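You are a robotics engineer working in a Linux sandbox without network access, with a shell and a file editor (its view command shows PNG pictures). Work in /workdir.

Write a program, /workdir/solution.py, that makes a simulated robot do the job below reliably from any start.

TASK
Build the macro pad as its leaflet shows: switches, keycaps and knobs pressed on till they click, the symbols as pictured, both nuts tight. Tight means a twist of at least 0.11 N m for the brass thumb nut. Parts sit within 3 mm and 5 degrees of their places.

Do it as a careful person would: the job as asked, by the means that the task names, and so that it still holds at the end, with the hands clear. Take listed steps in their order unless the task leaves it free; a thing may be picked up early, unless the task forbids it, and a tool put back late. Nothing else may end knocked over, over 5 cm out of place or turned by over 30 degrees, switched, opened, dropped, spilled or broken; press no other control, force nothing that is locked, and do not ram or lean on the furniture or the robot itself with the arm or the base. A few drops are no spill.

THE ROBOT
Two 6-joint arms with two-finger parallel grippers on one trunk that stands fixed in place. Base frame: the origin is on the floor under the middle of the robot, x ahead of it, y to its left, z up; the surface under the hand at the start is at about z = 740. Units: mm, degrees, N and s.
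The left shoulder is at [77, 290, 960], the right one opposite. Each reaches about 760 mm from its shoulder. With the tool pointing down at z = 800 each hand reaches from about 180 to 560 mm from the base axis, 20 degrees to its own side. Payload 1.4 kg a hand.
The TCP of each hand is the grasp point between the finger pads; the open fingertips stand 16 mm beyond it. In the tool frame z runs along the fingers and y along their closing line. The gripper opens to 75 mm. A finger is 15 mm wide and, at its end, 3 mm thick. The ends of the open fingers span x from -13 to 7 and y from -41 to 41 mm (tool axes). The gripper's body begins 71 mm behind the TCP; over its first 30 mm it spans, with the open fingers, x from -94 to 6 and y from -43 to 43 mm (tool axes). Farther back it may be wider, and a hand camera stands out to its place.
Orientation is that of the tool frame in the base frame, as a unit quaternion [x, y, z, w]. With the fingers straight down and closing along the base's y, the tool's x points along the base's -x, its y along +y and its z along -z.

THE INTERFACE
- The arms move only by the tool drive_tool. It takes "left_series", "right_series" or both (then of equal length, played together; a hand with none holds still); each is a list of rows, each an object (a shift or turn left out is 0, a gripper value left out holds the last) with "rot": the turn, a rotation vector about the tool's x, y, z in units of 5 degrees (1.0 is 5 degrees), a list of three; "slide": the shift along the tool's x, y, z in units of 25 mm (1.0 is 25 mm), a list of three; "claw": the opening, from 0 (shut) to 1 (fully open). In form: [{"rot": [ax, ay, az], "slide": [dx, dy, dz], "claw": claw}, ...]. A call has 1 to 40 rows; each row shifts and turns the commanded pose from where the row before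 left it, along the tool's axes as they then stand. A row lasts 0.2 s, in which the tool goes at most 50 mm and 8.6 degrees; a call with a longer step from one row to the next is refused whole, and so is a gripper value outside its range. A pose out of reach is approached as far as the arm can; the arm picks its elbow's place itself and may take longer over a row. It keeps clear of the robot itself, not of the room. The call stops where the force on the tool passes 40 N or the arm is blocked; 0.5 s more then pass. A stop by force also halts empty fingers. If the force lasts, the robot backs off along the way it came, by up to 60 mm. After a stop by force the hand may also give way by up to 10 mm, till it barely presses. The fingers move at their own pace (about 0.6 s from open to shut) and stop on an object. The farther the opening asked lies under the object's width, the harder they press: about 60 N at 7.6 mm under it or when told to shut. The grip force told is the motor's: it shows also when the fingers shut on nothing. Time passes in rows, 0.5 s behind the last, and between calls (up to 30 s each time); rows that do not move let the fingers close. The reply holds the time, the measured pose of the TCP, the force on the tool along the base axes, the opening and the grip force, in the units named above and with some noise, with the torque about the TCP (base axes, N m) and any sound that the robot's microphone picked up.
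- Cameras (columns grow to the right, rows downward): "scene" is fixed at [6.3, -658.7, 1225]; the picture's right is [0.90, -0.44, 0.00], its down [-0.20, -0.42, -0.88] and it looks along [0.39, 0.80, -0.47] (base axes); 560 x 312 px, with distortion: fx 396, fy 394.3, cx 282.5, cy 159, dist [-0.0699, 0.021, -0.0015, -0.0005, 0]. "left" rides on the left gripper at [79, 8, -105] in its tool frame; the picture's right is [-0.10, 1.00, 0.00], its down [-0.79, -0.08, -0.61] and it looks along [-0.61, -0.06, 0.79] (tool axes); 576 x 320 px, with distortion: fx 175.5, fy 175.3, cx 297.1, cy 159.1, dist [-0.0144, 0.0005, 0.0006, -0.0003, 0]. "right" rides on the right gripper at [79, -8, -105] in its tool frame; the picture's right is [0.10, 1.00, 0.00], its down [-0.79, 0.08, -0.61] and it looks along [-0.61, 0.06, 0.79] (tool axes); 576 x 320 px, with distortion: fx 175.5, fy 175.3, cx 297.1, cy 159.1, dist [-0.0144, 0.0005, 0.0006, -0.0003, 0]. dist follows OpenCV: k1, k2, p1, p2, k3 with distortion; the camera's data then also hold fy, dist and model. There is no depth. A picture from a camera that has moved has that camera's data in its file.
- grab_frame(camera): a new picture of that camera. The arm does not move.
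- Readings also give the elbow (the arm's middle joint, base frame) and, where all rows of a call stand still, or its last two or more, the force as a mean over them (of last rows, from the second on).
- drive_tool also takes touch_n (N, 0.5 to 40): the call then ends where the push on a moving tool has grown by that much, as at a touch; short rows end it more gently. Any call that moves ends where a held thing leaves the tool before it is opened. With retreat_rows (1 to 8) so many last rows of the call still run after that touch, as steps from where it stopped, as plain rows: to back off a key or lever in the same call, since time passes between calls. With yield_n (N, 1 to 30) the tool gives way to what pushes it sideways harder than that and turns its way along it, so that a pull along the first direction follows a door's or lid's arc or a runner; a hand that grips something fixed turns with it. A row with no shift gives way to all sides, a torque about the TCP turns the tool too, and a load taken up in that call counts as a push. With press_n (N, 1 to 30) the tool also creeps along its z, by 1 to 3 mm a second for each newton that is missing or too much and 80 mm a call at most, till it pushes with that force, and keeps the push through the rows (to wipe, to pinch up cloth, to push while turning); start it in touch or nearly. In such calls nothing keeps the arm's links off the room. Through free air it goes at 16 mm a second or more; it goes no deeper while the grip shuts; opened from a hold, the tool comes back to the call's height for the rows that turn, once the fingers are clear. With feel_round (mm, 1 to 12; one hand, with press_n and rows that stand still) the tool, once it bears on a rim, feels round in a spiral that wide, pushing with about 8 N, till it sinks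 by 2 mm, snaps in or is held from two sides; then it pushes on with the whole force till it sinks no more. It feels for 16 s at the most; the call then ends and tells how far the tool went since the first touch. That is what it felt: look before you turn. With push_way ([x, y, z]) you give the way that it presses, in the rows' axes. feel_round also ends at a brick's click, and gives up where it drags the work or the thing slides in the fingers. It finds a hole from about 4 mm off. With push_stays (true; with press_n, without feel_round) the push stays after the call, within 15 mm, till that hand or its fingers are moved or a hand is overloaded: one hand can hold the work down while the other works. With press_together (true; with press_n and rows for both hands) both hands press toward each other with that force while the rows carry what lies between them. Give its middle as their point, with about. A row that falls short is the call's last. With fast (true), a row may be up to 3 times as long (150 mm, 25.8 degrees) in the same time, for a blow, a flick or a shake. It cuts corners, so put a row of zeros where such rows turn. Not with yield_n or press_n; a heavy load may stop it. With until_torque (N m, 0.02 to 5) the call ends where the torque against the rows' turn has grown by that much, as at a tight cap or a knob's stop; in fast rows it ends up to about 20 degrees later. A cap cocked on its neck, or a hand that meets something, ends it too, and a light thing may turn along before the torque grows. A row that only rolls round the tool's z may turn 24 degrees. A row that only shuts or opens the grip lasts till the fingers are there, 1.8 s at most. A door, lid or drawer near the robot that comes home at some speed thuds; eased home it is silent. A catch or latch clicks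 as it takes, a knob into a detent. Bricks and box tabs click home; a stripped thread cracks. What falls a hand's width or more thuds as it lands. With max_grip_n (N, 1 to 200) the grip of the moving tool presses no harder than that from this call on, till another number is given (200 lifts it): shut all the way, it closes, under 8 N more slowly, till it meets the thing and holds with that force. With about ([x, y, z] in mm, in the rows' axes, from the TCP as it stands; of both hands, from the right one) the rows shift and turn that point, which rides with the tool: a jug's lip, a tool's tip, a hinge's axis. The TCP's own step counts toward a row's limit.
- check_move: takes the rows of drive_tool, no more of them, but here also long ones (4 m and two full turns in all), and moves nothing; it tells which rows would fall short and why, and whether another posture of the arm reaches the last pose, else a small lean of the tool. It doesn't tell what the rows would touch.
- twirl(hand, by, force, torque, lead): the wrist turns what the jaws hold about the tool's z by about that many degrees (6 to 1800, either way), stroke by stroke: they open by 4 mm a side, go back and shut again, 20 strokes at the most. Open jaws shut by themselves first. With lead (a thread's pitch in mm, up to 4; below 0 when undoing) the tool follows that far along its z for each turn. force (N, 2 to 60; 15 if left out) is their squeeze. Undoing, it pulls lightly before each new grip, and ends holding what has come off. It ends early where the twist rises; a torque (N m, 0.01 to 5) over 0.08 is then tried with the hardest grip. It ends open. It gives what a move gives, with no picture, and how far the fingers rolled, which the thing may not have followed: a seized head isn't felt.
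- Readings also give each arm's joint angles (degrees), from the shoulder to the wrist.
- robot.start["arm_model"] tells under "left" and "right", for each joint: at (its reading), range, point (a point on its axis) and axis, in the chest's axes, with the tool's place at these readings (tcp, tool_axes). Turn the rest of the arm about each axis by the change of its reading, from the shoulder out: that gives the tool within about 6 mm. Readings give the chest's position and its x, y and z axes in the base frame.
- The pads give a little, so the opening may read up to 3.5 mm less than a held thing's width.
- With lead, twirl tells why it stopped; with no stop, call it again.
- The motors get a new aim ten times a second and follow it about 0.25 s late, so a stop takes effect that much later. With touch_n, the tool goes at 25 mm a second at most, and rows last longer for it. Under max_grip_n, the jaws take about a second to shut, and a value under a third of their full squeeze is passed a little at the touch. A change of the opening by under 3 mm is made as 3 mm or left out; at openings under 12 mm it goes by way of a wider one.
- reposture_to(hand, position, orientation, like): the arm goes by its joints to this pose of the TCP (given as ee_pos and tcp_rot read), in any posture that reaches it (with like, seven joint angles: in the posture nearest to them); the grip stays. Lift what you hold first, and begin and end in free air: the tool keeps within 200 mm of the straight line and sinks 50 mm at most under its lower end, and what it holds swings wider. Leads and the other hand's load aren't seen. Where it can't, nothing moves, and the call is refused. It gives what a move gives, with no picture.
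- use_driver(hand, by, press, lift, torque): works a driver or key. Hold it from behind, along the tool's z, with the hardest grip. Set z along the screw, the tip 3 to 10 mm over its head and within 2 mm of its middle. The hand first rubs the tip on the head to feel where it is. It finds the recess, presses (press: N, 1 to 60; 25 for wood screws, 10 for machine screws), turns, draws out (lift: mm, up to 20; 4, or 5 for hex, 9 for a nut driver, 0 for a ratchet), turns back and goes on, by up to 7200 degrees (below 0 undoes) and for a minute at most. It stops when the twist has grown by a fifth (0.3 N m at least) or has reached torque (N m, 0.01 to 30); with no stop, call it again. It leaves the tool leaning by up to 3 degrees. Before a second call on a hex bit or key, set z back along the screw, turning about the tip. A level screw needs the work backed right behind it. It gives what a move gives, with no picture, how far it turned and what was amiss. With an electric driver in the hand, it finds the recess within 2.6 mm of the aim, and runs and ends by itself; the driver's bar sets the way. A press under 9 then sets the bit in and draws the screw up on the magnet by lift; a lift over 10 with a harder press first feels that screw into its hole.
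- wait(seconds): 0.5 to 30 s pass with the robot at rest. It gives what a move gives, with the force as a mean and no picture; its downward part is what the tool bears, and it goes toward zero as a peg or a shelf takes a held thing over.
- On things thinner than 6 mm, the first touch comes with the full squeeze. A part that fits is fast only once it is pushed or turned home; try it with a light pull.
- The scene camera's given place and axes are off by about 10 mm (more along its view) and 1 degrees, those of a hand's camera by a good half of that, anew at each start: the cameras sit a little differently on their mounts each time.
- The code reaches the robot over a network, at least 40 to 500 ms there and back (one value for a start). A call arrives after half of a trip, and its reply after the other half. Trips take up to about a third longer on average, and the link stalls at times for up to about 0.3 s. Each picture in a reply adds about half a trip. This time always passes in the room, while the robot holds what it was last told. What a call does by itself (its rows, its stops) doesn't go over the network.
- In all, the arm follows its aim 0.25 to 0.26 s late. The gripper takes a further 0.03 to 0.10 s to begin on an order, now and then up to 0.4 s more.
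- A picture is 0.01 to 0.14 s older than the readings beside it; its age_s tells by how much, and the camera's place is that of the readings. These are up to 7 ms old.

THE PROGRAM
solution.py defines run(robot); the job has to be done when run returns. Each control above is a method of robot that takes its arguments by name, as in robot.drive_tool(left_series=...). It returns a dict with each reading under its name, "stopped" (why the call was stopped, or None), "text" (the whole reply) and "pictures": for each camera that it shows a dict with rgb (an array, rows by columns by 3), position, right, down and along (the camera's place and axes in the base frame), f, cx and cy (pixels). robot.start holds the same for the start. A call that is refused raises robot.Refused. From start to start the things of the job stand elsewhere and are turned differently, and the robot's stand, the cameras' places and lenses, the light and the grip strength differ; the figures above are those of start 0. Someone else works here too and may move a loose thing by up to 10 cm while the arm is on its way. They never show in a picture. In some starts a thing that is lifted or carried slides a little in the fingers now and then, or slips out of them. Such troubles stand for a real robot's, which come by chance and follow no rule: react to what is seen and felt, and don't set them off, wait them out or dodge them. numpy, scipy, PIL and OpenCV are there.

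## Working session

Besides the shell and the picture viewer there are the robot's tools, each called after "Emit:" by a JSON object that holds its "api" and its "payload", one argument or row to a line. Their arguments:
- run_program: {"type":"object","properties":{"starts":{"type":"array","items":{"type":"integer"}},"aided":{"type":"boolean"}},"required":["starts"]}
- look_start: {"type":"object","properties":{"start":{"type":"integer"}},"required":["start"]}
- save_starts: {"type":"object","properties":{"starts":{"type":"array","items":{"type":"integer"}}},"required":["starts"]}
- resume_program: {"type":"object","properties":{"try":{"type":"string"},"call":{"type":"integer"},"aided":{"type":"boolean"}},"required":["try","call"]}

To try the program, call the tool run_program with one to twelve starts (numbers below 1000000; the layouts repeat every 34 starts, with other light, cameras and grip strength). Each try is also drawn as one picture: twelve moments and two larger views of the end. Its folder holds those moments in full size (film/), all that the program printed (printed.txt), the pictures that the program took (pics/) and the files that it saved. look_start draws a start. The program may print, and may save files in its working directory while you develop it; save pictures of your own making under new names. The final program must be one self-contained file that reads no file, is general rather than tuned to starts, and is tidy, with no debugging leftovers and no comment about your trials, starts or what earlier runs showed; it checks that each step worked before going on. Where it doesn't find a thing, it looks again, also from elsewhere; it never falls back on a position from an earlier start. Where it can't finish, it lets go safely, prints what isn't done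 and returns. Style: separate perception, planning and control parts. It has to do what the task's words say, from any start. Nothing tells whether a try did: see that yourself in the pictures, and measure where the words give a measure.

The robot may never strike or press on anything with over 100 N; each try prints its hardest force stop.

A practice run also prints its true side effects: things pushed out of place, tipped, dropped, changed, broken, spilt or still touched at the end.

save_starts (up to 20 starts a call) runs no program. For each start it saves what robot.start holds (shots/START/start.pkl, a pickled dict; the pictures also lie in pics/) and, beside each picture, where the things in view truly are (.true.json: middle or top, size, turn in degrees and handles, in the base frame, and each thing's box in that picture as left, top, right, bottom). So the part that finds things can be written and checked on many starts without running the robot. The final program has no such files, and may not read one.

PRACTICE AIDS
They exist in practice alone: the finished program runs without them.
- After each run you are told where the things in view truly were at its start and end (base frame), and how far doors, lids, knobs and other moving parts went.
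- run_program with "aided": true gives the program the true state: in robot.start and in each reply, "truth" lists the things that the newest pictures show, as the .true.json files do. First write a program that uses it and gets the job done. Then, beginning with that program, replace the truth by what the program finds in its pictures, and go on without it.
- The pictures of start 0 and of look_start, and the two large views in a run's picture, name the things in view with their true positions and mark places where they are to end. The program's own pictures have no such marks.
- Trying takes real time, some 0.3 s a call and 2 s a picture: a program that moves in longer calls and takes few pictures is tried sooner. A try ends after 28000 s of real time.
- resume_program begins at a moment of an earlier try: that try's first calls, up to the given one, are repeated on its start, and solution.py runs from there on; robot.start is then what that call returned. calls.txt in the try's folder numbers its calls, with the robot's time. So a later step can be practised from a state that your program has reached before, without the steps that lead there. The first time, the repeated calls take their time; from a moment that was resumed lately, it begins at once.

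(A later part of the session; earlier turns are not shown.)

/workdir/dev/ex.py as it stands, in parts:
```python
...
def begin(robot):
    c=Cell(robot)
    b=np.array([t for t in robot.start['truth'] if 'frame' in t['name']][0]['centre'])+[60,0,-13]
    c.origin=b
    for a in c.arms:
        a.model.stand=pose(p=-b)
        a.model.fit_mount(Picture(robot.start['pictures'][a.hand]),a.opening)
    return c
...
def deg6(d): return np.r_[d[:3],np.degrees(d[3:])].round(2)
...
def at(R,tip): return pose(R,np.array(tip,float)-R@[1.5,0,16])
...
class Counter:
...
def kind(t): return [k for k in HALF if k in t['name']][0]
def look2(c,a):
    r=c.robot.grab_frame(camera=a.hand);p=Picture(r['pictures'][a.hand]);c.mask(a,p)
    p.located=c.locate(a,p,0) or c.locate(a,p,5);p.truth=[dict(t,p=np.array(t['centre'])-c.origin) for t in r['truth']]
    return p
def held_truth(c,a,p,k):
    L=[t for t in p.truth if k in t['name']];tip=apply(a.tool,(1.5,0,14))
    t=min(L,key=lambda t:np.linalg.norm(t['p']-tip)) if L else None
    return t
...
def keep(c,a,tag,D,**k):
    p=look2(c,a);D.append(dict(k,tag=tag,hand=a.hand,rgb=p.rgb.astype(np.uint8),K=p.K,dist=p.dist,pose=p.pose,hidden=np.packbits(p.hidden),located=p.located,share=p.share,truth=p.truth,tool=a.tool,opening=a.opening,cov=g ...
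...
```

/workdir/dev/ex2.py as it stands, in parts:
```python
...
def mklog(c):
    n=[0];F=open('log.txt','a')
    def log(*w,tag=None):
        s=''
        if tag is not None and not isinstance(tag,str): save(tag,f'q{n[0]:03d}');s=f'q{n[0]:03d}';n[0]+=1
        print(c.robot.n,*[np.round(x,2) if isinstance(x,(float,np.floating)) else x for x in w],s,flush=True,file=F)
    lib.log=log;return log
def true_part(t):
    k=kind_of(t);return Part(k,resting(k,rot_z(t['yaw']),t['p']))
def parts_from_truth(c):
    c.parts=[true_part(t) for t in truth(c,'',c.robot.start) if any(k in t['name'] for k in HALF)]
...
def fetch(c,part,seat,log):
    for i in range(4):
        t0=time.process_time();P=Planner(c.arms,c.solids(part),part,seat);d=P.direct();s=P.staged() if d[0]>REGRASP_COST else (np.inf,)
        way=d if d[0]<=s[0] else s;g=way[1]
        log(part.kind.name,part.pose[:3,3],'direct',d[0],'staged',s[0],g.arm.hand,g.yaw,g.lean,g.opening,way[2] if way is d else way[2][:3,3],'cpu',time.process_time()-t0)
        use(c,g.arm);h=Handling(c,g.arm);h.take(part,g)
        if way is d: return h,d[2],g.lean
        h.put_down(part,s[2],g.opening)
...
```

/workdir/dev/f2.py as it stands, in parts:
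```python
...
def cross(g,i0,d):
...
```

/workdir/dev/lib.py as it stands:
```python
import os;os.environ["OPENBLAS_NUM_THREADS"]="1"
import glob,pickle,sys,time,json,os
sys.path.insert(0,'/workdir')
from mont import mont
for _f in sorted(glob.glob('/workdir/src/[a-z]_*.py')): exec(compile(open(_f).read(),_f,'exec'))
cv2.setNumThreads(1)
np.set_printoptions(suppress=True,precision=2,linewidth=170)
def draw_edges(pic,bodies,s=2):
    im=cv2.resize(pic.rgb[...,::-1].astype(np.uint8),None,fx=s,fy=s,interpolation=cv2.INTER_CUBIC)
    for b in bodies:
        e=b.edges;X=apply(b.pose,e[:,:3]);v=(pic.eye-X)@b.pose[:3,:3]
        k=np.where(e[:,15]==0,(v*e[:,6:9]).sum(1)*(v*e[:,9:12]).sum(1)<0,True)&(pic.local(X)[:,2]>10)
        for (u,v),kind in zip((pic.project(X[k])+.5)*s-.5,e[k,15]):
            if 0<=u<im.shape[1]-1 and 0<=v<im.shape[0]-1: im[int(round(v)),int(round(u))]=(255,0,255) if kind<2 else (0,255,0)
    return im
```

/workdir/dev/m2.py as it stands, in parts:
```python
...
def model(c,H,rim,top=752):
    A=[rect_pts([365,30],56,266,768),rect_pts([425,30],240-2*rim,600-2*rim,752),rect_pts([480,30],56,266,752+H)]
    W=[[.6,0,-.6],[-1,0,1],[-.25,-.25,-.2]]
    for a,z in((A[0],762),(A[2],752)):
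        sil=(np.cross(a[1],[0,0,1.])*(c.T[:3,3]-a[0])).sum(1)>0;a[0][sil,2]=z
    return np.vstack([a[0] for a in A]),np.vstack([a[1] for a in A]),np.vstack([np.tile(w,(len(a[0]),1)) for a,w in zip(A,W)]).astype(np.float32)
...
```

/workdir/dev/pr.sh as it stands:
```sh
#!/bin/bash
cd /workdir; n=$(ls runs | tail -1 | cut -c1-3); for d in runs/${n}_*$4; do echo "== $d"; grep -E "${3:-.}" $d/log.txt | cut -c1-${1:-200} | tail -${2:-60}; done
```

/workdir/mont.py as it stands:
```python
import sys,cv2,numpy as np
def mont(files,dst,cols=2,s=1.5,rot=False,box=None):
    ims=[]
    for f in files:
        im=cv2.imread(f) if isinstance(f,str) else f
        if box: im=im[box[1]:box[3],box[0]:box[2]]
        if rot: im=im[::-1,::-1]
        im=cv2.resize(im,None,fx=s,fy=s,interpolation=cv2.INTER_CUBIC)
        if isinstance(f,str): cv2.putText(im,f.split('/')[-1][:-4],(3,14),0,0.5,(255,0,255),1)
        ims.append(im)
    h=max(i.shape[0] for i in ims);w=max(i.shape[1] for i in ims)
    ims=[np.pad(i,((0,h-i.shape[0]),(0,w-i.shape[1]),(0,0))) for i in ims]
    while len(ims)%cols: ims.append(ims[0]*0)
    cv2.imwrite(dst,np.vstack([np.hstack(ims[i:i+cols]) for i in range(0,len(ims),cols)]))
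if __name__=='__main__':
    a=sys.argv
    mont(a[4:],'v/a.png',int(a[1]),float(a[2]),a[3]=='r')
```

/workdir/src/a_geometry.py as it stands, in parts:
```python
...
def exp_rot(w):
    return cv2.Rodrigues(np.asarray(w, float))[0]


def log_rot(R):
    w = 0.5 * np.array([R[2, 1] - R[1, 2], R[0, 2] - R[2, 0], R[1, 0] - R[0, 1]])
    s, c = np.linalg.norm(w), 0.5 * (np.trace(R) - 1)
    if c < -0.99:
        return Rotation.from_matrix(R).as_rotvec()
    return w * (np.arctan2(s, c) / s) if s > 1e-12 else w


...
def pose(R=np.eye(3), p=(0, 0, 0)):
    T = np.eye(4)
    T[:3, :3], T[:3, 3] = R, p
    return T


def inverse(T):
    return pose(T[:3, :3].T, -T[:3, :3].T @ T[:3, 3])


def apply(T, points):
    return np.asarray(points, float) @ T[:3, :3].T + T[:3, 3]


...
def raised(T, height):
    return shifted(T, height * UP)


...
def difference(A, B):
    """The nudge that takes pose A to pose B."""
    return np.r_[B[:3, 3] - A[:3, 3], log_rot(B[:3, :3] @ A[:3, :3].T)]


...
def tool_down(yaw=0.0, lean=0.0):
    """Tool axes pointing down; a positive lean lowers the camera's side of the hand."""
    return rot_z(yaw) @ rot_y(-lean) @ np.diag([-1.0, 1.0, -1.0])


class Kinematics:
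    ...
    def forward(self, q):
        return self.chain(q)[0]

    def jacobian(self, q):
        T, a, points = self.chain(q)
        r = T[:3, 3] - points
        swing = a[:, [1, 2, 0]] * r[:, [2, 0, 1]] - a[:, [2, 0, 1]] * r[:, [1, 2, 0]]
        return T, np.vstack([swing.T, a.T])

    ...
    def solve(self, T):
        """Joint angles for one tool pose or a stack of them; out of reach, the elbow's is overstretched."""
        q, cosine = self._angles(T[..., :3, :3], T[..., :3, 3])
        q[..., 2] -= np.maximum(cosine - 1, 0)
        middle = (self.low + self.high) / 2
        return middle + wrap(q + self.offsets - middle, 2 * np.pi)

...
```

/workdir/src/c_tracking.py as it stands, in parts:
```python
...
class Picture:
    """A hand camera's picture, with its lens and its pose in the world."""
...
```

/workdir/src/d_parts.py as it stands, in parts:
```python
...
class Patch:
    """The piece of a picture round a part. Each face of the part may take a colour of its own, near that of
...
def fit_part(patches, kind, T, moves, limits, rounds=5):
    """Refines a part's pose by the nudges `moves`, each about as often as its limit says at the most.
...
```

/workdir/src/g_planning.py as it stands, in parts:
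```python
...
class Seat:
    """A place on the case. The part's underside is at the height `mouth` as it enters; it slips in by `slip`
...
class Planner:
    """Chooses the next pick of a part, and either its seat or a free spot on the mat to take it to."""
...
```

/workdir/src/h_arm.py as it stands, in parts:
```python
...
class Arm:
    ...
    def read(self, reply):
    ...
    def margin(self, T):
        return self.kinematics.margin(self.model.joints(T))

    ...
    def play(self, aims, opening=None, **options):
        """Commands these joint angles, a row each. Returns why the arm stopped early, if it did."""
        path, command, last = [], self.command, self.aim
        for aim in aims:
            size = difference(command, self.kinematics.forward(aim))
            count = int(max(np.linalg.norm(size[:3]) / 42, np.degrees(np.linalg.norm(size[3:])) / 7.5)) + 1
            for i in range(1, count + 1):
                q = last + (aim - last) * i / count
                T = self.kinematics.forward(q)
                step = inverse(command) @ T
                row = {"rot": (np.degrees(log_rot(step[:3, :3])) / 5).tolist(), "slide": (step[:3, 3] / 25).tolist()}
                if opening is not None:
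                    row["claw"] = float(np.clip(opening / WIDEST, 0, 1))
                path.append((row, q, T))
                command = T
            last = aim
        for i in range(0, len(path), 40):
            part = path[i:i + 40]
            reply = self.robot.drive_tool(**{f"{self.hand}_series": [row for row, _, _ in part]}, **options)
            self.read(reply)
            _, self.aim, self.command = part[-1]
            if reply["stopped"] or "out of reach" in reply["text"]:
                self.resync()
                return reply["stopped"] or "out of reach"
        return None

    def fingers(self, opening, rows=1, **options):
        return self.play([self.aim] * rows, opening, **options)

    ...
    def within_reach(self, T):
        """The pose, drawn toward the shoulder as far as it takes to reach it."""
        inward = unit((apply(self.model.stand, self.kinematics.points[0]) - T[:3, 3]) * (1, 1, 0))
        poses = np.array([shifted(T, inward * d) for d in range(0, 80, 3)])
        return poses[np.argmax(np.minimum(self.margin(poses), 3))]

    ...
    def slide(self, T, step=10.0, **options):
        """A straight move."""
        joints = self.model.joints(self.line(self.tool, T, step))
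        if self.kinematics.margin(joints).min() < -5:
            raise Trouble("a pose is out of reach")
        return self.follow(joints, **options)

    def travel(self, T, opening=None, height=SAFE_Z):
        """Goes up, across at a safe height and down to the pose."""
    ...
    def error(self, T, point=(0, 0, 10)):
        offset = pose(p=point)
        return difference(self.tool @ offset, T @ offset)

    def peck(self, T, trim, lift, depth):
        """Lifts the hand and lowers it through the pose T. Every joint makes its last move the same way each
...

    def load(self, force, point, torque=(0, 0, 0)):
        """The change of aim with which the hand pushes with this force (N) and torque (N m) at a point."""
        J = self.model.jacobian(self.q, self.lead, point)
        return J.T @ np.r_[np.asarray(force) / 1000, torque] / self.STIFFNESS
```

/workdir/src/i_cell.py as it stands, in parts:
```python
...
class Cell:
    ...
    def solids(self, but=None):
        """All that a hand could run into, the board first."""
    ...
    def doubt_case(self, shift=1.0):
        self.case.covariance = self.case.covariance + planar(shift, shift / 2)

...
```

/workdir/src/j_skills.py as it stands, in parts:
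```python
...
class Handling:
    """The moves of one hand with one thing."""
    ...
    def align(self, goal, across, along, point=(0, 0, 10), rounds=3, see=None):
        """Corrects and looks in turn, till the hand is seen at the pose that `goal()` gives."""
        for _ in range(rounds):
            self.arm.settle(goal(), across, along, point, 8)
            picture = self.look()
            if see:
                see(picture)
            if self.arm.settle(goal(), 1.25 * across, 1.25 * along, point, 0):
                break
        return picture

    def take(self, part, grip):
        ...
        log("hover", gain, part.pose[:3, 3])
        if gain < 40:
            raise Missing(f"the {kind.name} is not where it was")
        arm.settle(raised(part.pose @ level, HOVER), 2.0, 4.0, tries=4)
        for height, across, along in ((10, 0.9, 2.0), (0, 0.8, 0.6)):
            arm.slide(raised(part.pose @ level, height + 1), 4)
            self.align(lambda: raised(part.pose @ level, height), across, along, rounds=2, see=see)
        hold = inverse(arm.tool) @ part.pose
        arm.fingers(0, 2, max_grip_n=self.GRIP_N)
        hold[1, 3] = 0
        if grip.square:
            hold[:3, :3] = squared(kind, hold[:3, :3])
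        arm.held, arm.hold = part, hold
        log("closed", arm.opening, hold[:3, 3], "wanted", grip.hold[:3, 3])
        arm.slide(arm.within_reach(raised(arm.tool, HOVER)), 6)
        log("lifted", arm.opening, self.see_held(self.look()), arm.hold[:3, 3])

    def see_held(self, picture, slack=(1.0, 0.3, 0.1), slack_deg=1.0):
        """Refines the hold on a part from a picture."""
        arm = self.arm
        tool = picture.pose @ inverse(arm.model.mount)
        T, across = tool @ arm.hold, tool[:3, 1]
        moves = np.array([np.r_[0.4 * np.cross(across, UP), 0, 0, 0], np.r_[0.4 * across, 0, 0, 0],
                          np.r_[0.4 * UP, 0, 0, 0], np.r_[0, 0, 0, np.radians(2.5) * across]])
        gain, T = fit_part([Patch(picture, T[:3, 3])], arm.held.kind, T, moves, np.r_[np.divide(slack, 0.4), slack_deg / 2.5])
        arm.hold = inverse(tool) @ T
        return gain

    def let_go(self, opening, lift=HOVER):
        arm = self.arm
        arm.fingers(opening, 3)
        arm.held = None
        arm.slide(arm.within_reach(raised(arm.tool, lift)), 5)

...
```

```bash
cd /workdir; python3 - <<'E'
import re
s=open('src/h_arm.py').read()
old=s[s.index("                q = last + (aim - last) * i / count\n"):s.index("            last = aim\n")]
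new='''                q = last + (aim - last) * i / count
                step = inverse(command) @ self.kinematics.forward(q)
                step[:3, 3] = step[:3, 3].round(1)
                row = {"rot": (np.degrees(log_rot(step[:3, :3])) / 5).tolist(), "slide": (step[:3, 3] / 25).tolist()}
                if opening is not None:
                    row["claw"] = float(np.clip(opening / WIDEST, 0, 1))
                command = command @ pose(exp_rot(np.radians(row["rot"]) * 5), step[:3, 3])
                path.append((row, q, command))
'''
s=s.replace(old,new)
s=s.replace('''    def load(self, force''','''    def rub(self, point, toward, force, radii, turns=5):
        """Bears down lightly on a point and stirs it round in a widening spiral, by the wrist alone."""
        J = self.model.jacobian(self.q, self.lead, point)
        down = np.linalg.solve(J, np.r_[-UP, 0, 0, 0])
        base = self.q + np.where(down > 0, self.band[1], self.band[0]) + self.load(-force * UP, point)
        base[[0, 3, 4, 5]] -= (np.where(down > 0, self.band[1], self.band[0]) - self.band.mean(0))[[0, 3, 4, 5]]
        angles = np.linspace(0, 2 * np.pi * turns, 38)
        path = np.linspace(*radii, 38)[:, None] * np.c_[np.cos(angles), np.sin(angles)]
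        aims = np.tile(base, (40, 1))
        aims[:, 3:5] += np.linalg.solve(J[:2, 3:5], (np.vstack([(0, 0), path, (0, 0)]) + toward).T).T
        return self.play(aims)

    def load(self, force''')
open('src/h_arm.py','w').write(s)
s=open('src/j_skills.py').read()
s=s.replace('''        log("lifted", arm.opening, self.see_held(self.look()), arm.hold[:3, 3])''','''        self.look()''')
open('src/j_skills.py','w').write(s)
E
cat > dev/ex3.py <<'E'
from ex2 import *
class Fit:
    def __init__(s,c,h,seat,yaw,lean,log): s.c,s.h,s.arm,s.seat,s.yaw,s.lean,s.log=c,h,h.arm,seat,yaw,lean,log;s.kind=seat.kind;s.D=[]
    def point(s): return apply(s.arm.hold,(0,0,-s.kind.height/2))
    def goal(s,height,aside=(0,0)):
        R=s.c.case.pose[:3,:3]@tool_down(s.yaw,s.lean);R=exp_rot(np.cross(R@s.arm.hold[:3,2],UP))@R
        return pose(R,s.seat.at(s.seat.mouth+height)[:3,3]+(*aside,0)-R@s.arm.hold[:3,3])
    def offset(s): return deg6(-s.arm.error(s.goal(0),s.point()))
    def look(s,tag=''):
        s.c.doubt_case(.3);p=keep(s.c,s.arm,tag,s.D,hold=s.arm.hold.copy(),kind=s.kind.name,mount=s.arm.model.mount,case=s.c.case.pose);s.D[-1]['hidden']=np.packbits(p.covered);p.hidden=p.covered
        return p
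    def trials(s,n,modes,lift,inside,spread=2.0,seed=0):
        arm=s.arm;rng=np.random.default_rng(seed);trim=np.zeros(6)
        for i in range(n):
            aside=rng.uniform(-spread,spread,2)*(i>2);mode=modes[i%len(modes)]
            arm.peck(s.goal(0,aside),trim,lift,3.5);s.look('peck');e=s.offset()
            step=arm.error(s.goal(0,aside));step[2]=0
            if e[2]>inside: trim+=step*max(.25,1/(1+i*.7))
            if e[2]<inside: s.log('peck',aside,e[:3],'IN');continue
            arm.rub(apply(arm.tool,s.point()),(0,0),*mode);s.look('rub');f=s.offset()
            s.log('peck',aside,e[:3],'rub',mode,f,'IN' if f[2]<inside else '',s.c.case.pose[:2,3],arm.heard or '')
            if arm.heard: break
        pickle.dump(s.D,open(s.kind.name.replace(' ','_')+'.pk','wb'))
def nearest(c,kind,xy): return min((p for p in c.parts if p.kind is kind and not p.seat),key=lambda p:np.linalg.norm(p.pose[:2,3]-xy))
def start(c,part,seat,log):
    h,yaw,lean=fetch(c,part,seat,log);f=Fit(c,h,seat,yaw,lean,log);f.look('lifted')
    h.arm.travel(h.arm.within_reach(f.goal(16)));f.look('hover');h.arm.slide(f.goal(7),4);f.look('near');log('margin',h.arm.margin(f.goal(0)),'hold',h.arm.hold[:3,3]);return f
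E
cat > solution.py <<'E'
import sys; sys.path.insert(0,'/workdir/dev')
from ex3 import *
@guarded
def run(robot):
    robot=Counter(robot);c=begin(robot);log=mklog(c);parts_from_truth(c)
    seat=Seat(c.case,SWITCH,SOCKETS_Y[1],0,4,-5)
    f=start(c,nearest(c,SWITCH,(0,150)),seat,log)
    f.trials(27,[(.6,(1.5,5.5)),(1.2,(2,7)),(2.,(2,9))],7,-2.6)
    f.h.let_go(25,60)
E
```

```text
(no output)
```

Emit:
{"api": "run_program", "payload": {
  "starts": [22,4,29],
  "aided": true
}}

```text
start 22: the program ran to its end; ended at 218 s after 109 calls; force stops 0; side effects: none; picture: runs/027_start22/film.png
truly, at the start (base frame, mm): wooden top frame middle [365.0, 30.0, 765.0], turned -90.0 degrees; key switch middle [588.0, 254.0, 748.0], turned -147.0 degrees; key switch middle [306.0, 208.0, 760.0], turned 151.0 degrees; key switch middle [437.0, 236.0, 764.0], turned 134.0 degrees; key switch middle [397.0, 230.0, 760.0], turned -113.0 degrees; key switch middle [446.0, 378.0, 748.0], turned -138.0 degrees; brass thumb nut middle [267.0, 238.0, 747.0], turned 161.0 degrees; brass thumb nut middle [341.0, 316.0, 759.0], turned -147.0 degrees; white keycap middle [612.0, -206.0, 746.0], turned -179.0 degrees; green keycap middle [592.0, 38.0, 746.0], turned 49.0 degrees; red keycap middle [267.0, -276.0, 746.0], turned 30.0 degrees; blue keycap middle [660.0, -238.0, 746.0], turned -36.0 degrees; yellow keycap middle [305.0, -324.0, 746.0], turned 60.0 degrees; encoder knob middle [293.0, 66.0, 748.0], turned 105.0 degrees; encoder knob middle [294.0, -224.0, 748.0], turned 104.0 degrees; macro pad board middle [425.0, 30.0, 751.0], turned -90.0 degrees
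truly, at the end (base frame, mm): wooden top frame middle [366.0, 30.0, 765.0], turned -90.0 degrees; key switch middle [306.0, 208.0, 760.0], turned 151.0 degrees; key switch middle [480.0, 95.0, 777.0], turned 0.0 degrees; key switch middle [397.0, 230.0, 760.0], turned -113.0 degrees; brass thumb nut middle [267.0, 238.0, 747.0], turned 161.0 degrees; brass thumb nut middle [341.0, 316.0, 759.0], turned -147.0 degrees; white keycap middle [612.0, -206.0, 746.0], turned -179.0 degrees; green keycap middle [592.0, 38.0, 746.0], turned 49.0 degrees; red keycap middle [267.0, -276.0, 746.0], turned 30.0 degrees; blue keycap middle [660.0, -238.0, 746.0], turned -36.0 degrees; yellow keycap middle [305.0, -324.0, 746.0], turned 60.0 degrees; encoder knob middle [293.0, 66.0, 748.0], turned 105.0 degrees; encoder knob middle [294.0, -224.0, 748.0], turned 104.0 degrees; macro pad case middle [480.0, 30.0, 770.0], turned -90.0 degrees; macro pad board middle [425.0, 30.0, 751.0], turned -90.0 degrees; macro pad leaflet middle [753.0, 49.0, 873.0], turned -83.0 degrees

start 4: the program ran to its end; ended at 134 s after 90 calls; force stops 0; side effects: none; picture: runs/027_start4/film.png
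truly, at the start (base frame, mm): wooden top frame middle [415.0, -20.0, 765.0], turned -90.0 degrees; key switch middle [332.0, 190.0, 748.0], turned -179.0 degrees; key switch middle [587.0, -96.0, 760.0], turned 103.0 degrees; key switch middle [315.0, 237.0, 748.0], turned -43.0 degrees; key switch middle [533.0, 158.0, 760.0], turned -12.0 degrees; key switch middle [386.0, 298.0, 748.0], turned -44.0 degrees; brass thumb nut middle [343.0, 6.0, 747.0], turned -116.0 degrees; brass thumb nut middle [443.0, 194.0, 759.0], turned 77.0 degrees; white keycap middle [331.0, -144.0, 746.0], turned -58.0 degrees; green keycap middle [458.0, -219.0, 758.0], turned -111.0 degrees; red keycap middle [401.0, -273.0, 758.0], turned 6.0 degrees; blue keycap middle [682.0, -280.0, 746.0], turned 172.0 degrees; yellow keycap middle [398.0, -311.0, 758.0], turned -40.0 degrees; encoder knob middle [367.0, -228.0, 760.0], turned 178.0 degrees; encoder knob middle [565.0, -358.0, 748.0], turned -62.0 degrees; macro pad board middle [475.0, -20.0, 751.0], turned -90.0 degrees
truly, at the end (base frame, mm): wooden top frame middle [415.0, -20.0, 765.0], turned -90.0 degrees; key switch middle [332.0, 190.0, 748.0], turned -179.0 degrees; key switch middle [587.0, -96.0, 760.0], turned 103.0 degrees; key switch middle [315.0, 237.0, 748.0], turned -43.0 degrees; key switch middle [530.0, 44.0, 777.0], turned -88.0 degrees; key switch middle [386.0, 298.0, 748.0], turned -44.0 degrees; brass thumb nut middle [343.0, 6.0, 747.0], turned -116.0 degrees; brass thumb nut middle [443.0, 194.0, 759.0], turned 77.0 degrees; white keycap middle [331.0, -144.0, 746.0], turned -58.0 degrees; green keycap middle [458.0, -219.0, 758.0], turned -111.0 degrees; red keycap middle [401.0, -273.0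, 758.0], turned 6.0 degrees; blue keycap middle [682.0, -280.0, 746.0], turned 172.0 degrees; yellow keycap middle [398.0, -311.0, 758.0], turned -40.0 degrees; encoder knob middle [367.0, -228.0, 760.0], turned 178.0 degrees; encoder knob middle [565.0, -358.0, 748.0], turned -62.0 degrees; macro pad case middle [530.0, -20.0, 770.0], turned -90.0 degrees

start 29: the program ran to its end; ended at 326 s after 124 calls; force stops 0; side effects: none; picture: runs/027_start29/film.png
truly, at the start (base frame, mm): wooden top frame middle [315.0, -20.0, 765.0], turned -90.0 degrees; key switch middle [533.0, -23.0, 748.0], turned -24.0 degrees; key switch middle [282.0, 264.0, 760.0], turned 175.0 degrees; key switch middle [540.0, 84.0, 748.0], turned -49.0 degrees; key switch middle [323.0, 186.0, 760.0], turned 26.0 degrees; key switch middle [370.0, 335.0, 748.0], turned -65.0 degrees; brass thumb nut middle [520.0, 23.0, 747.0], turned -118.0 degrees; brass thumb nut middle [535.0, 195.0, 747.0], turned -150.0 degrees; white keycap middle [541.0, -172.0, 746.0], turned -102.0 degrees; green keycap middle [475.0, -204.0, 758.0], turned -45.0 degrees; red keycap middle [208.0, -336.0, 746.0], turned 175.0 degrees; blue keycap middle [552.0, -258.0, 746.0], turned -128.0 degrees; yellow keycap middle [396.0, -314.0, 758.0], turned -158.0 degrees; encoder knob middle [257.0, -200.0, 760.0], turned -180.0 degrees; encoder knob middle [480.0, -356.0, 748.0], turned 165.0 degrees; macro pad case middle [430.0, -20.0, 770.0], turned -90.0 degrees
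truly, at the end (base frame, mm): wooden top frame middle [316.0, -20.0, 765.0], turned -90.0 degrees; key switch middle [533.0, -23.0, 748.0], turned -24.0 degrees; key switch middle [282.0, 264.0, 760.0], turned 175.0 degrees; key switch middle [540.0, 84.0, 748.0], turned -49.0 degrees; key switch middle [429.0, 44.0, 775.0], turned 0.0 degrees; key switch middle [370.0, 335.0, 748.0], turned -65.0 degrees; brass thumb nut middle [520.0, 23.0, 747.0], turned -118.0 degrees; brass thumb nut middle [535.0, 195.0, 747.0], turned -150.0 degrees; white keycap middle [541.0, -172.0, 746.0], turned -102.0 degrees; green keycap middle [475.0, -204.0, 758.0], turned -45.0 degrees; red keycap middle [208.0, -336.0, 746.0], turned 175.0 degrees; blue keycap middle [552.0, -258.0, 746.0], turned -128.0 degrees; yellow keycap middle [396.0, -314.0, 758.0], turned -158.0 degrees; encoder knob middle [257.0, -200.0, 760.0], turned -180.0 degrees; encoder knob middle [480.0, -356.0, 748.0], turned 165.0 degrees; macro pad case middle [429.0, -19.0, 770.0], turned -90.0 degrees
```

```bash
cd /workdir; dev/pr.sh 170 34
```

```text
== runs/027_start22
0 switch [ 12.  206.   11.5] direct 1.0 staged inf left 44.0 0.0 24.6 -90.0 cpu 1.04 
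9 hover 774.43 [ 12.69 206.41  11.5 ] 
22 closed 14.6 [ 2.2   0.   12.72] wanted [ 1.5  0.  13. ] 
29 margin 25.69 hold [ 2.2   0.   12.72] 
33 peck [ 0. -0.] [-0.91  0.79 -0.73] rub (0.6, (1.5, 5.5)) [-1.28  1.31 -1.01  0.45  0.27  0.14]  [55.42  0.23]  
37 peck [-0. -0.] [ 1.58  0.01 -1.29] rub (1.2, (2, 7)) [-0.14 -0.92 -3.91 -0.01 -0.08 -0.2 ] IN [55.4   0.14]  
39 peck [0. 0.] [-0.25 -0.79 -3.9 ] IN 
41 peck [0.43 0.92] [-0.17 -0.54 -3.63] IN 
43 peck [0.17 1.74] [-0.19 -0.96 -4.04] IN 
47 peck [ 1.26 -1.99] [ 1.98 -2.34 -1.17] rub (2.0, (2, 9)) [ 0.63 -3.5  -1.66  0.19 -0.03 -0.15]  [55.42  0.38]  
51 peck [ 1.43 -1.87] [ 1.41 -2.58 -1.56] rub (0.6, (1.5, 5.5)) [ 0.46 -3.38 -1.8   0.46 -0.14 -0.03]  [55.46  0.49]  
53 peck [ 0.92 -1.3 ] [-0.08 -0.66 -4.07] IN 
57 peck [1.45 0.17] [ 2.43 -0.14 -1.79] rub (2.0, (2, 9)) [ 0.03  1.14 -2.01  0.92  0.4  -0.31]  [55.44  0.24]  
61 peck [-0.8  -0.31] [-1.61  0.91 -1.92] rub (0.6, (1.5, 5.5)) [-2.51  0.78 -2.01  0.8   0.19 -0.1 ]  [55.34  0.22]  
65 peck [-1.89 -1.5 ] [-2.66 -0.41 -2.11] rub (1.2, (2, 7)) [-3.19 -0.65 -2.21  0.55 -0.3  -0.14]  [55.32  0.36]  
69 peck [0.68 0.59] [ 1.19  1.01 -2.1 ] rub (2.0, (2, 9)) [-0.04  0.79 -2.42  0.31 -0.1  -0.27]  [55.37  0.31]  
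71 peck [ 0.46 -0.47] [ 0.11 -1.03 -2.64] IN 
73 peck [1.99 1.92] [ 0.37 -0.43 -3.29] IN 
75 peck [0.74 0.6 ] [ 0.1  -0.18 -2.81] IN 
77 peck [ 0.75 -0.44] [ 0.23 -0.65 -3.74] IN 
81 peck [-1.46  0.89] [-2.96  1.05 -2.36] rub (1.2, (2, 7)) [-3.15  1.4  -2.4   0.48  0.24  0.04]  [55.3   0.23]  
85 peck [ 0.1  -0.76] [-1.25 -1.1  -2.45] rub (2.0, (2, 9)) [-1.17 -0.37 -2.72  0.39  0.04 -0.33] IN [55.3   0.31]  
89 peck [-0.06  1.56] [-0.54  0.58 -2.38] rub (0.6, (1.5, 5.5)) [-1.74  1.45 -2.62  0.58  0.17 -0.39] IN [55.33  0.23]  
93 peck [ 1.74 -0.57] [ 2.32 -0.37 -2.58] rub (1.2, (2, 7)) [-0.46 -0.82 -4.05  0.26  0.63 -0.4 ] IN [55.34  0.3 ]  
95 peck [ 0.29 -0.71] [ 0.11 -1.02 -4.1 ] IN 
97 peck [ 0.38 -0.65] [ 0.69 -1.28 -2.86] IN 
99 peck [-0.43  1.56] [-1.74  0.49 -2.76] IN 
101 peck [-1.09  0.49] [-0.53 -0.41 -2.95] IN 
103 peck [-1.66  1.33] [-1.58  0.41 -2.84] IN 
105 peck [ 1.15 -1.04] [ 0.38 -1.25 -3.74] IN 
107 peck [ 1.51 -1.77] [ 0.69 -2.05 -2.93] IN 
== runs/027_start29
0 switch [-52. 206.   8.] direct 1.0 staged inf left -64.0 0.0 24.6 -90.0 cpu 1.35 
9 hover 542.11 [-51.84 205.48   8.  ] 
23 closed 14.7 [ 1.96  0.   12.73] wanted [ 1.5  0.  13. ] 
30 margin 28.59 hold [ 1.96  0.   12.73] 
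32 peck [ 0. -0.] [ 0.14 -0.88 -2.64] IN 
34 peck [-0. -0.] [-0.08 -0.88 -2.91] IN 
36 peck [0. 0.] [-0.14 -0.97 -3.47] IN 
40 peck [0.43 0.92] [ 0.6  -0.63 -0.19] rub (0.6, (1.5, 5.5)) [ 0.02 -0.7  -3.89 -0.24 -0.09 -0.1 ] IN [55.44  0.58]  
42 peck [0.17 1.74] [ 0.01 -0.88 -3.1 ] IN 
46 peck [ 1.26 -1.99] [ 3.   -2.09  0.9 ] rub (2.0, (2, 9)) [ 2.66 -1.39  0.77  0.08 -0.4   0.06]  [55.47  0.55]  
50 peck [ 1.43 -1.87] [ 1.61 -1.5   0.91] rub (0.6, (1.5, 5.5)) [ 0.08 -0.84 -2.94  0.26  0.13 -0.27] IN [55.47  0.53]  
54 peck [ 0.92 -1.3 ] [ 1.52 -0.99  0.8 ] rub (1.2, (2, 7)) [ 0.1  -0.97 -3.97  0.17  0.14 -0.41] IN [55.49  0.55]  
58 peck [1.45 0.17] [ 1.92 -1.9   0.71] rub (2.0, (2, 9)) [ 1.65 -1.86  0.74  0.11 -0.34 -0.32]  [55.54  0.61]  
62 peck [-0.8  -0.31] [-0.94  0.9   0.92] rub (0.6, (1.5, 5.5)) [-0.74  0.7   0.86  0.32 -0.03 -0.41]  [55.43  0.54]  
66 peck [-1.89 -1.5 ] [-0.14 -0.94 -1.91] rub (1.2, (2, 7)) [-0.09 -0.93 -3.99  0.25 -0.45 -0.35] IN [55.32  0.64]  
70 peck [0.68 0.59] [-1.34 -0.99  0.81] rub (2.0, (2, 9)) [-0.91  1.51  0.78  0.56  0.1  -0.64]  [55.3   0.62]  
72 peck [ 0.46 -0.47] [-0.1  -0.74 -2.61] IN 
76 peck [1.99 1.92] [1.09 0.26 0.76] rub (1.2, (2, 7)) [ 0.42 -0.6  -4.06 -0.47  0.16 -0.39] IN [55.27  0.67]  
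80 peck [0.74 0.6 ] [0.65 2.22 0.8 ] rub (2.0, (2, 9)) [ 0.57  3.09  0.62  0.65 -0.18 -0.31]  [55.23  0.56]  
84 peck [ 0.75 -0.44] [1.74 0.23 0.75] rub (0.6, (1.5, 5.5)) [ 1.49  0.23  0.78  0.33 -0.47 -0.65]  [55.16  0.63]  
88 peck [-1.46  0.89] [-1.48  0.55  0.77] rub (1.2, (2, 7)) [-1.87  0.2   0.83  0.16 -0.36 -0.63]  [55.13  0.55]  
92 peck [ 0.1  -0.76] [-0.15 -1.26 -0.72] rub (2.0, (2, 9)) [ 0.15 -0.88 -4.11  0.17 -0.2  -0.79] IN [54.87  0.72]  
96 peck [-0.06  1.56] [-1.92 -0.29  0.63] rub (0.6, (1.5, 5.5)) [-1.94 -0.46  0.74 -0.21 -0.07 -0.88]  [54.78  0.78]  
100 peck [ 1.74 -0.57] [2.01 0.72 0.7 ] rub (1.2, (2, 7)) [ 0.81  0.37  0.67  0.01  0.05 -0.54]  [54.76  0.78]  
104 peck [ 0.29 -0.71] [1.7  0.21 0.71] rub (2.0, (2, 9)) [ 0.5   1.79  0.6   0.49  0.16 -0.46]  [54.75  0.7 ]  
106 peck [ 0.38 -0.65] [ 0.09 -0.83 -2.92] IN 
108 peck [-0.43  1.56] [-0.13 -0.84 -3.11] IN 
112 peck [-1.09  0.49] [-2.35  1.22  0.57] rub (2.0, (2, 9)) [-3.86  1.07  0.54  0.3   0.55 -0.84]  [54.84  0.83]  
116 peck [-1.66  1.33] [-0.98  1.71  0.62] rub (0.6, (1.5, 5.5)) [-0.69  1.85  0.63  0.21 -0.29 -0.64]  [54.67  0.67]  
118 peck [ 1.15 -1.04] [ 0.3  -0.76 -3.07] IN 
122 peck [ 1.51 -1.77] [ 1.52 -1.92  0.45] rub (2.0, (2, 9)) [ 0.21 -1.04 -4.12  0.45  0.54 -0.34] IN [54.67  0.79]  
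== runs/027_start4
0 switch [ 58. 178.   8.] direct 3.27 staged inf left -12.0 20.0 24.6 -90.0 cpu 1.04 
9 hover 547.81 [ 58.66 178.06   7.97] 
21 closed 14.6 [ 4.46  0.   13.41] wanted [ 4.  0. 13.] 
28 margin 17.85 hold [ 4.46  0.   13.41] 
30 peck [ 0. -0.] [-0.78  1.   -2.84] IN 
34 peck [-0. -0.] [-0.93  0.72 -2.43] rub (1.2, (2, 7)) [-0.77  1.08 -2.94  0.03  0.22  0.06] IN [55.26 -0.33]  
38 peck [0. 0.] [ 1.56 -0.12 -1.76] rub (2.0, (2, 9)) [-0.88 -2.03 -2.37 -0.91  0.58  0.38]  [55.28 -0.2 ]  
42 peck [0.43 0.92] [ 0.87 -0.06 -2.51] rub (0.6, (1.5, 5.5)) [-0.81  0.28 -2.81 -0.29  0.37 -0.09] IN [55.14 -0.42]  
44 peck [0.17 1.74] [-0.27  1.45 -2.85] IN 
46 peck [ 1.26 -1.99] [ 1.36 -2.93 -2.71] IN 
48 peck [ 1.43 -1.87] [ 1.44 -2.54 -2.82] IN 
50 peck [ 0.92 -1.3 ] [ 0.86 -2.06 -2.77] IN 
52 peck [1.45 0.17] [-0.67 -0.09 -2.85] IN 
54 peck [-0.8  -0.31] [-1.41 -0.8  -2.92] IN 
56 peck [-1.89 -1.5 ] [-2.07 -2.7  -2.8 ] IN 
58 peck [0.68 0.59] [-0.52 -0.39 -2.92] IN 
60 peck [ 0.46 -0.47] [-0.12 -1.77 -2.89] IN 
62 peck [1.99 1.92] [ 0.38  0.62 -2.84] IN 
64 peck [0.74 0.6 ] [-0.45  1.66 -2.97] IN 
66 peck [ 0.75 -0.44] [ 0.55 -0.79 -2.86] IN 
68 peck [-1.46  0.89] [-2.67  0.09 -2.94] IN 
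70 peck [ 0.1  -0.76] [-0.62 -1.16 -2.9 ] IN 
72 peck [-0.06  1.56] [-0.75  0.69 -2.85] IN 
74 peck [ 1.74 -0.57] [ 0.83 -1.55 -2.93] IN 
76 peck [ 0.29 -0.71] [-0.32 -0.92 -2.97] IN 
78 peck [ 0.38 -0.65] [-1.67 -1.07 -2.91] IN 
80 peck [-0.43  1.56] [-2.08  1.74 -2.95] IN 
82 peck [-1.09  0.49] [-1.57  0.84 -2.98] IN 
84 peck [-1.66  1.33] [-1.45  0.35 -2.92] IN 
86 peck [ 1.15 -1.04] [ 0.54 -0.87 -2.95] IN 
88 peck [ 1.51 -1.77] [ 0.87 -2.49 -2.97] IN 
```

```bash
cd /workdir; cat > dev/hb.py <<'E'
from ex3 import *
def pic(d):
    p=Picture.__new__(Picture);p.rgb=d['rgb'].astype(np.float32);p.height,p.width=p.rgb.shape[:2];p.K,p.dist,p.pose=d['K'],d['dist'],d['pose']
    p.hidden=np.unpackbits(d['hidden']).reshape(p.height,p.width);return p
def inhand(p,d,k,slack=(1.5,.5,1.5,5.)):
    tool=p.pose@inverse(d['mount']);T=tool@d['hold'];across=tool[:3,1]
    moves=np.array([np.r_[.4*np.cross(across,UP),0,0,0],np.r_[.4*across,0,0,0],np.r_[.4*UP,0,0,0],np.r_[0,0,0,np.radians(2.5)*across]])
    g,T=fit_part([Patch(p,T[:3,3])],k,T,moves,np.array(slack)/[.4,.4,.4,2.5],8);return g,inverse(tool)@T
if __name__=='__main__':
  for f in sys.argv[1:]:
    D=pickle.load(open(f,'rb'));k=[k for k in KINDS if k.name==D[0]['kind']][0];print(f,D[0]['hold'][:3,3]);rows=[]
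    for d in D:
        p=pic(d);tool=p.pose@inverse(d['mount']);T=tool@d['hold']
        L=[t for t in d['truth'] if k.name in t['name']]
        t=min(L,key=lambda t:np.linalg.norm(t['p']-T[:3,3])) if L else None
        if t is None or np.linalg.norm(t['p']-T[:3,3])>8: continue
        g,H=inhand(p,d,k);e=deg6(difference(d['hold'],H))
        rows.append(np.r_[apply(inverse(tool),t['p']),t['tilt'],t['yaw'],H[:3,3],e[4],g])
    rows=np.array(rows);print(len(rows),len(D));print(rows[:5])
    for r in np.array_split(rows[3:],4): print(r.mean(0),r.std(0)[[0,1,2,5,6,7,8]])
E
cd dev; python3 hb.py ../runs/027_start*/switch.pk
```

```text
../runs/027_start22/switch.pk [ 2.2   0.   12.72]
42 42
[[  3.2    0.13  10.7    4.   135.     1.36  -0.29  12.95   0.65 721.88]
 [  2.35  -0.41  10.86   3.     0.     1.34  -0.37  14.08   8.83 482.42]
 [  2.58  -0.39  10.59   3.     0.     1.6   -0.3   13.28   6.03 430.81]
 [  2.17  -0.34  11.01   3.     0.     1.51  -0.29  12.93   1.52 417.82]
 [  2.77   0.05  10.73   3.     0.     1.22  -0.33  13.23   0.78 475.38]]
[  2.6   -0.15  10.53   2.2    0.     1.38  -0.26  12.95   1.24 468.86] [0.28 0.26 0.31 0.38 0.16 0.5  2.13]
[  2.73  -0.26   9.71   0.7   -0.2    1.38  -0.02  12.45   0.72 517.79] [0.32 0.3  0.18 0.39 0.07 0.44 1.81]
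[  2.69  -0.25   9.23   0.8   -0.3    1.18  -0.03  12.41   1.6  517.07] [0.27 0.23 0.16 0.46 0.1  0.54 2.05]
[  2.75  -0.13   8.91   0.22  -0.11   1.41  -0.12  12.1    4.76 494.25] [0.32 0.36 0.17 0.79 0.07 0.74 5.16]
../runs/027_start29/switch.pk [ 1.96  0.   12.73]
49 49
[[  2.54  -0.57  13.18   0.    26.     2.33  -0.2   12.93  -2.18 658.99]
 [  2.96  -1.05  12.52   0.     0.     2.6   -0.14  13.86   9.14 420.36]
 [  2.36  -0.94  12.76   0.     0.     2.8   -0.13  14.75  14.79 462.74]
 [  2.28  -0.45  12.12   0.     0.     1.6   -0.05  14.18  -2.35 320.03]
 [  2.3   -0.16  12.79   1.     0.     1.43  -0.06  14.61  -1.24 329.09]]
[  2.45  -0.36  12.6    0.67   0.     1.95  -0.13  14.26   2.17 383.24] [0.28 0.29 0.2  0.66 0.08 0.58 5.41]
[  2.77  -0.36  12.59   0.67  -0.33   2.22  -0.06  13.75   2.11 398.83] [0.37 0.29 0.19 0.6  0.1  0.64 5.19]
[  2.78  -0.49  12.48   0.18  -0.55   2.03   0.02  13.88   1.72 397.19] [0.27 0.27 0.14 0.3  0.09 0.54 2.26]
[  2.94  -0.37  12.34   0.27  -0.27   1.92  -0.08  13.72  -0.08 380.56] [0.28 0.32 0.3  0.61 0.09 0.55 4.11]
../runs/027_start4/switch.pk [ 4.46  0.   13.41]
33 33
[[  2.98   0.23  10.87   5.   -14.     6.21   0.8   13.37  -4.27 112.14]
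 [  2.66  -0.59  10.6    4.   -90.     5.83   0.38  14.25  -3.46 -17.3 ]
 [  2.18  -0.21  10.26   4.   -90.     3.68   0.2   11.7   13.22 253.2 ]
 [  2.91  -0.52  10.96   5.   -90.     6.41   0.92  15.02   1.09  21.96]
 [  2.93  -0.42  10.29   5.   -90.     2.92   0.15  12.26   9.66 258.8 ]]
[  2.57  -0.56  10.44   3.12 -90.     5.13   0.43  12.78   0.55 109.28] [ 0.28  0.21  0.32  1.42  0.48  1.53 13.52]
[  2.37  -0.52  10.1    0.12 -90.     4.6    0.23  13.28 -16.04  11.91] [0.23 0.29 0.08 0.48 0.93 0.78 3.75]
[  2.3   -0.56  10.12   0.   -90.     4.06   0.22  13.85 -17.27  -3.02] [0.27 0.19 0.09 0.69 0.58 0.91 7.98]
[  2.42  -0.6   10.06   0.   -90.     4.78   0.44  13.9  -12.18   5.65] [ 0.29  0.28  0.11  1.4   0.65  0.61 10.98]
```

```bash
cd /workdir; python3 - <<'E'
import sys;sys.path.insert(0,'.')
from mont import mont
import glob
L=[]
for s in (22,4,29):
    f=sorted(glob.glob(f'runs/027_start{s}/pics/*left.png'));print([x[-12:-9] for x in f[:12]])
    L+=f[4:10]
mont(L,'v/a.png',6,4,False,(255,100,335,190))
E
sed -n 15,30p runs/027_start4/calls.txt | cut -c1-200
```

```text
['000', '004', '007', '009', '012', '015', '025', '029', '030', '033', '035', '037']
['000', '004', '006', '009', '011', '022', '024', '028', '029', '032', '034', '036']
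['000', '005', '007', '010', '012', '017', '022', '028', '032', '033', '036', '038']
15 20.6 s drive_tool
16 21.4 s drive_tool
17 22.2 s drive_tool
18 22.4 s grab_frame
19 23.8 s drive_tool
20 23.9 s grab_frame
21 25.5 s drive_tool
22 26.9 s drive_tool
23 27.1 s grab_frame
24 27.4 s grab_frame
25 33.3 s drive_tool
26 33.5 s grab_frame
27 34.7 s drive_tool
28 34.8 s grab_frame
29 37.2 s drive_tool
30 37.3 s grab_frame
```

View /workdir/v/a.png

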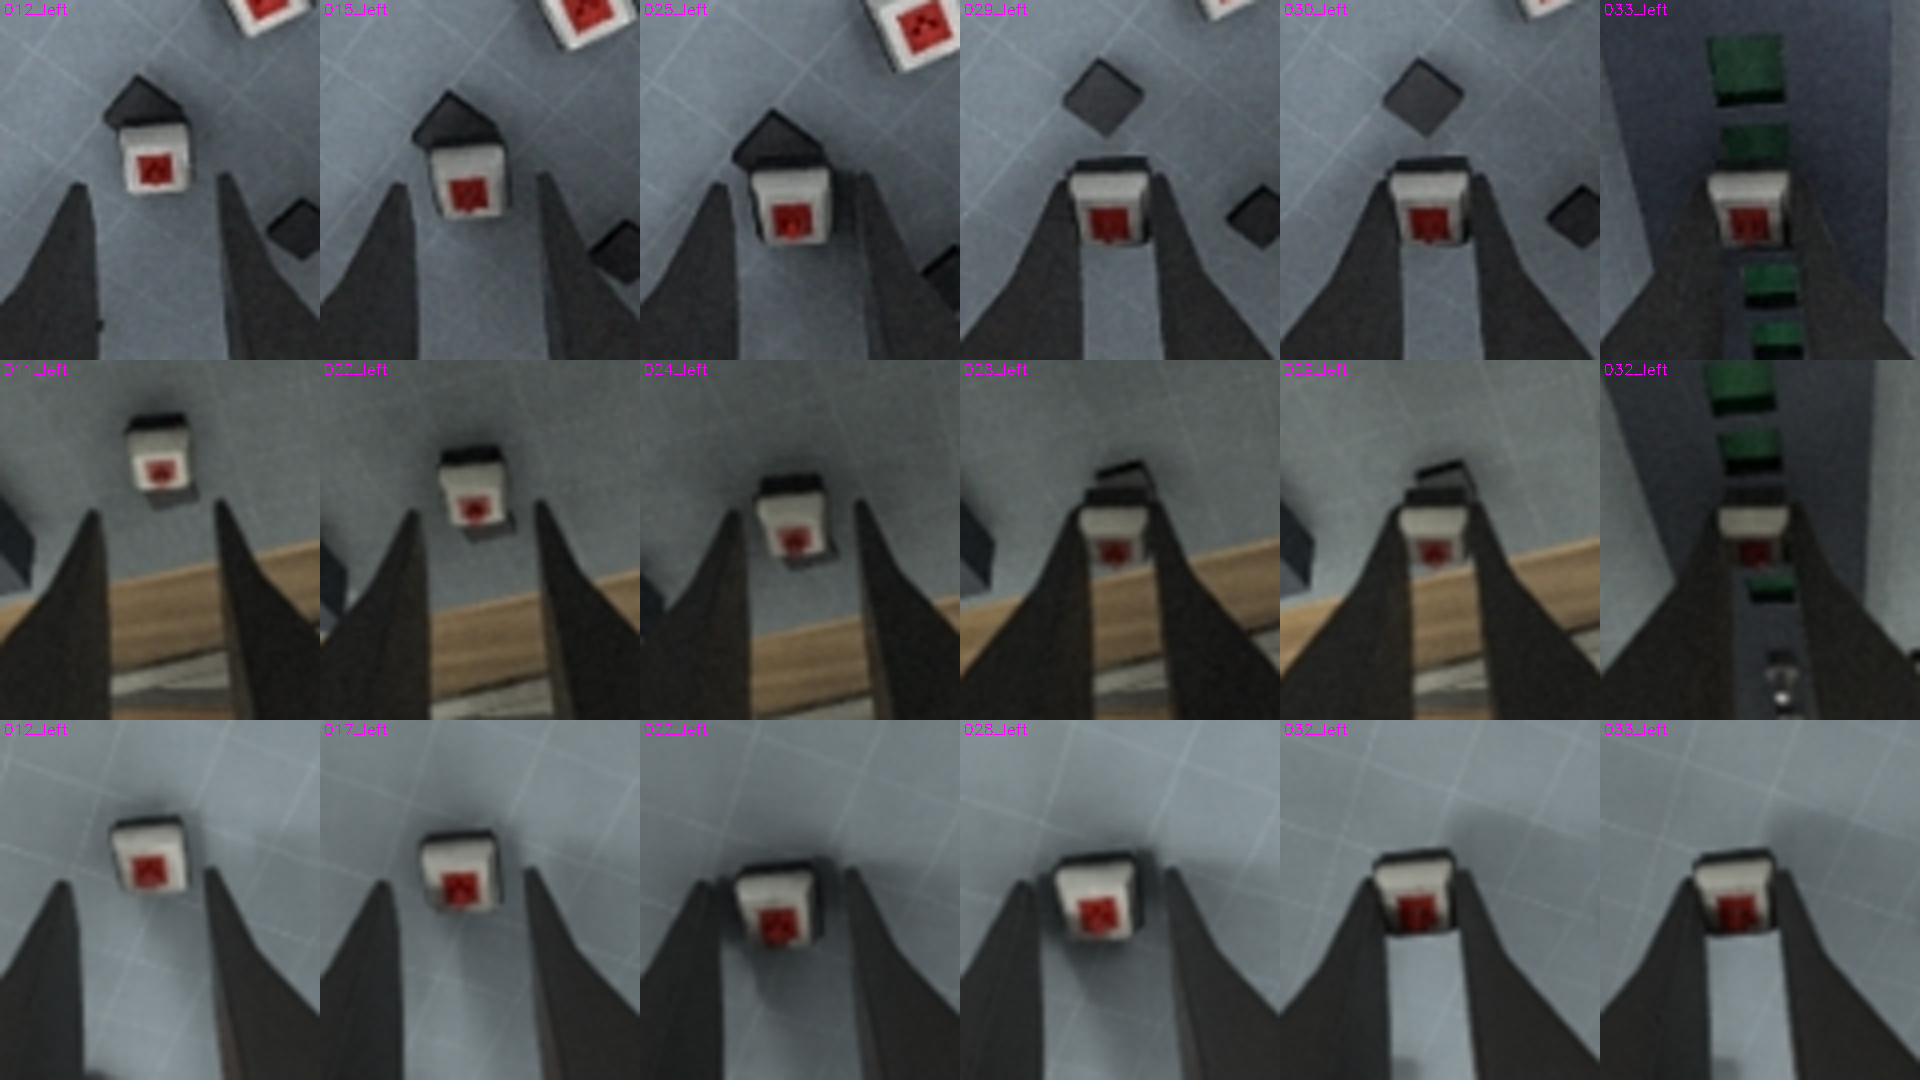

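```bash
cd /workdir; python3 - <<'E'
s=open('src/j_skills.py').read()
s=s.replace('''        arm.fingers(0, 2, max_grip_n=self.GRIP_N)
''','''        self.close()
''')
s=s.replace('''    def see_held(self''','''    def close(self):
        self.arm.fingers(0, 2, max_grip_n=self.GRIP_N)

    def see_held(self''')
open('src/j_skills.py','w').write(s)
E
cat > solution.py <<'E'
import sys; sys.path.insert(0,'/workdir/dev')
from ex3 import *
@guarded
def run(robot):
    robot=Counter(robot);c=begin(robot);log=mklog(c);parts_from_truth(c);D=[]
    for kind,xy,seat,modes in ((SWITCH,(0,150),Seat(c.case,SWITCH,SOCKETS_Y[1],0,4,-5),[(30,),(5,30),(12,),(5,15),(2,30),(30,),(5,30)]),(KEYCAPS[1],(0,0),Seat(c.case,KEYCAPS[1],SOCKETS_Y[1],11,2,7),[(30,),(5,30),(12,),(5,15)])):
        part=nearest(c,kind,xy)
        for mode in modes:
            g=Planner(c.arms,c.solids(part),part,seat).grips[0];use(c,g.arm);h=Handling(c,g.arm);a=g.arm
            def true(tag):
                p=keep(c,a,tag,D,hold=a.hold,kind=kind.name,mount=a.model.mount);D[-1]['hidden']=np.packbits(p.covered);t=held_truth(c,a,p,kind.name)
                return np.r_[apply(inverse(p.pose@inverse(a.model.mount)),t['p']),t['tilt'],t['p'][2]] if t else np.zeros(5)
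            def close():
                b=true('before');T=a.tool
                for n in mode: a.fingers(0,2,max_grip_n=n)
                log(mode,'lean',g.lean,'before',b,'moved',deg6(difference(T,a.tool))[:3],'closed',true('closed'))
            h.close=close;h.take(part,g);X=[true('up')]
            for i in range(2): a.slide(raised(a.tool,-6.3),4);X.append(true('up'))
            log('   lifted',np.mean(X,0)[:4],a.opening)
            T=a.tool;T=raised(T,-(T@a.hold)[2,3]+part.pose[2,3]+.3);a.slide(T,2);h.let_go(g.opening+4)
            t=held_truth(c,a,look2(c,a),kind.name);part.pose=true_part(t).pose
    pickle.dump(D,open('grasp.pk','wb'))
E
```

```text
(no output)
```

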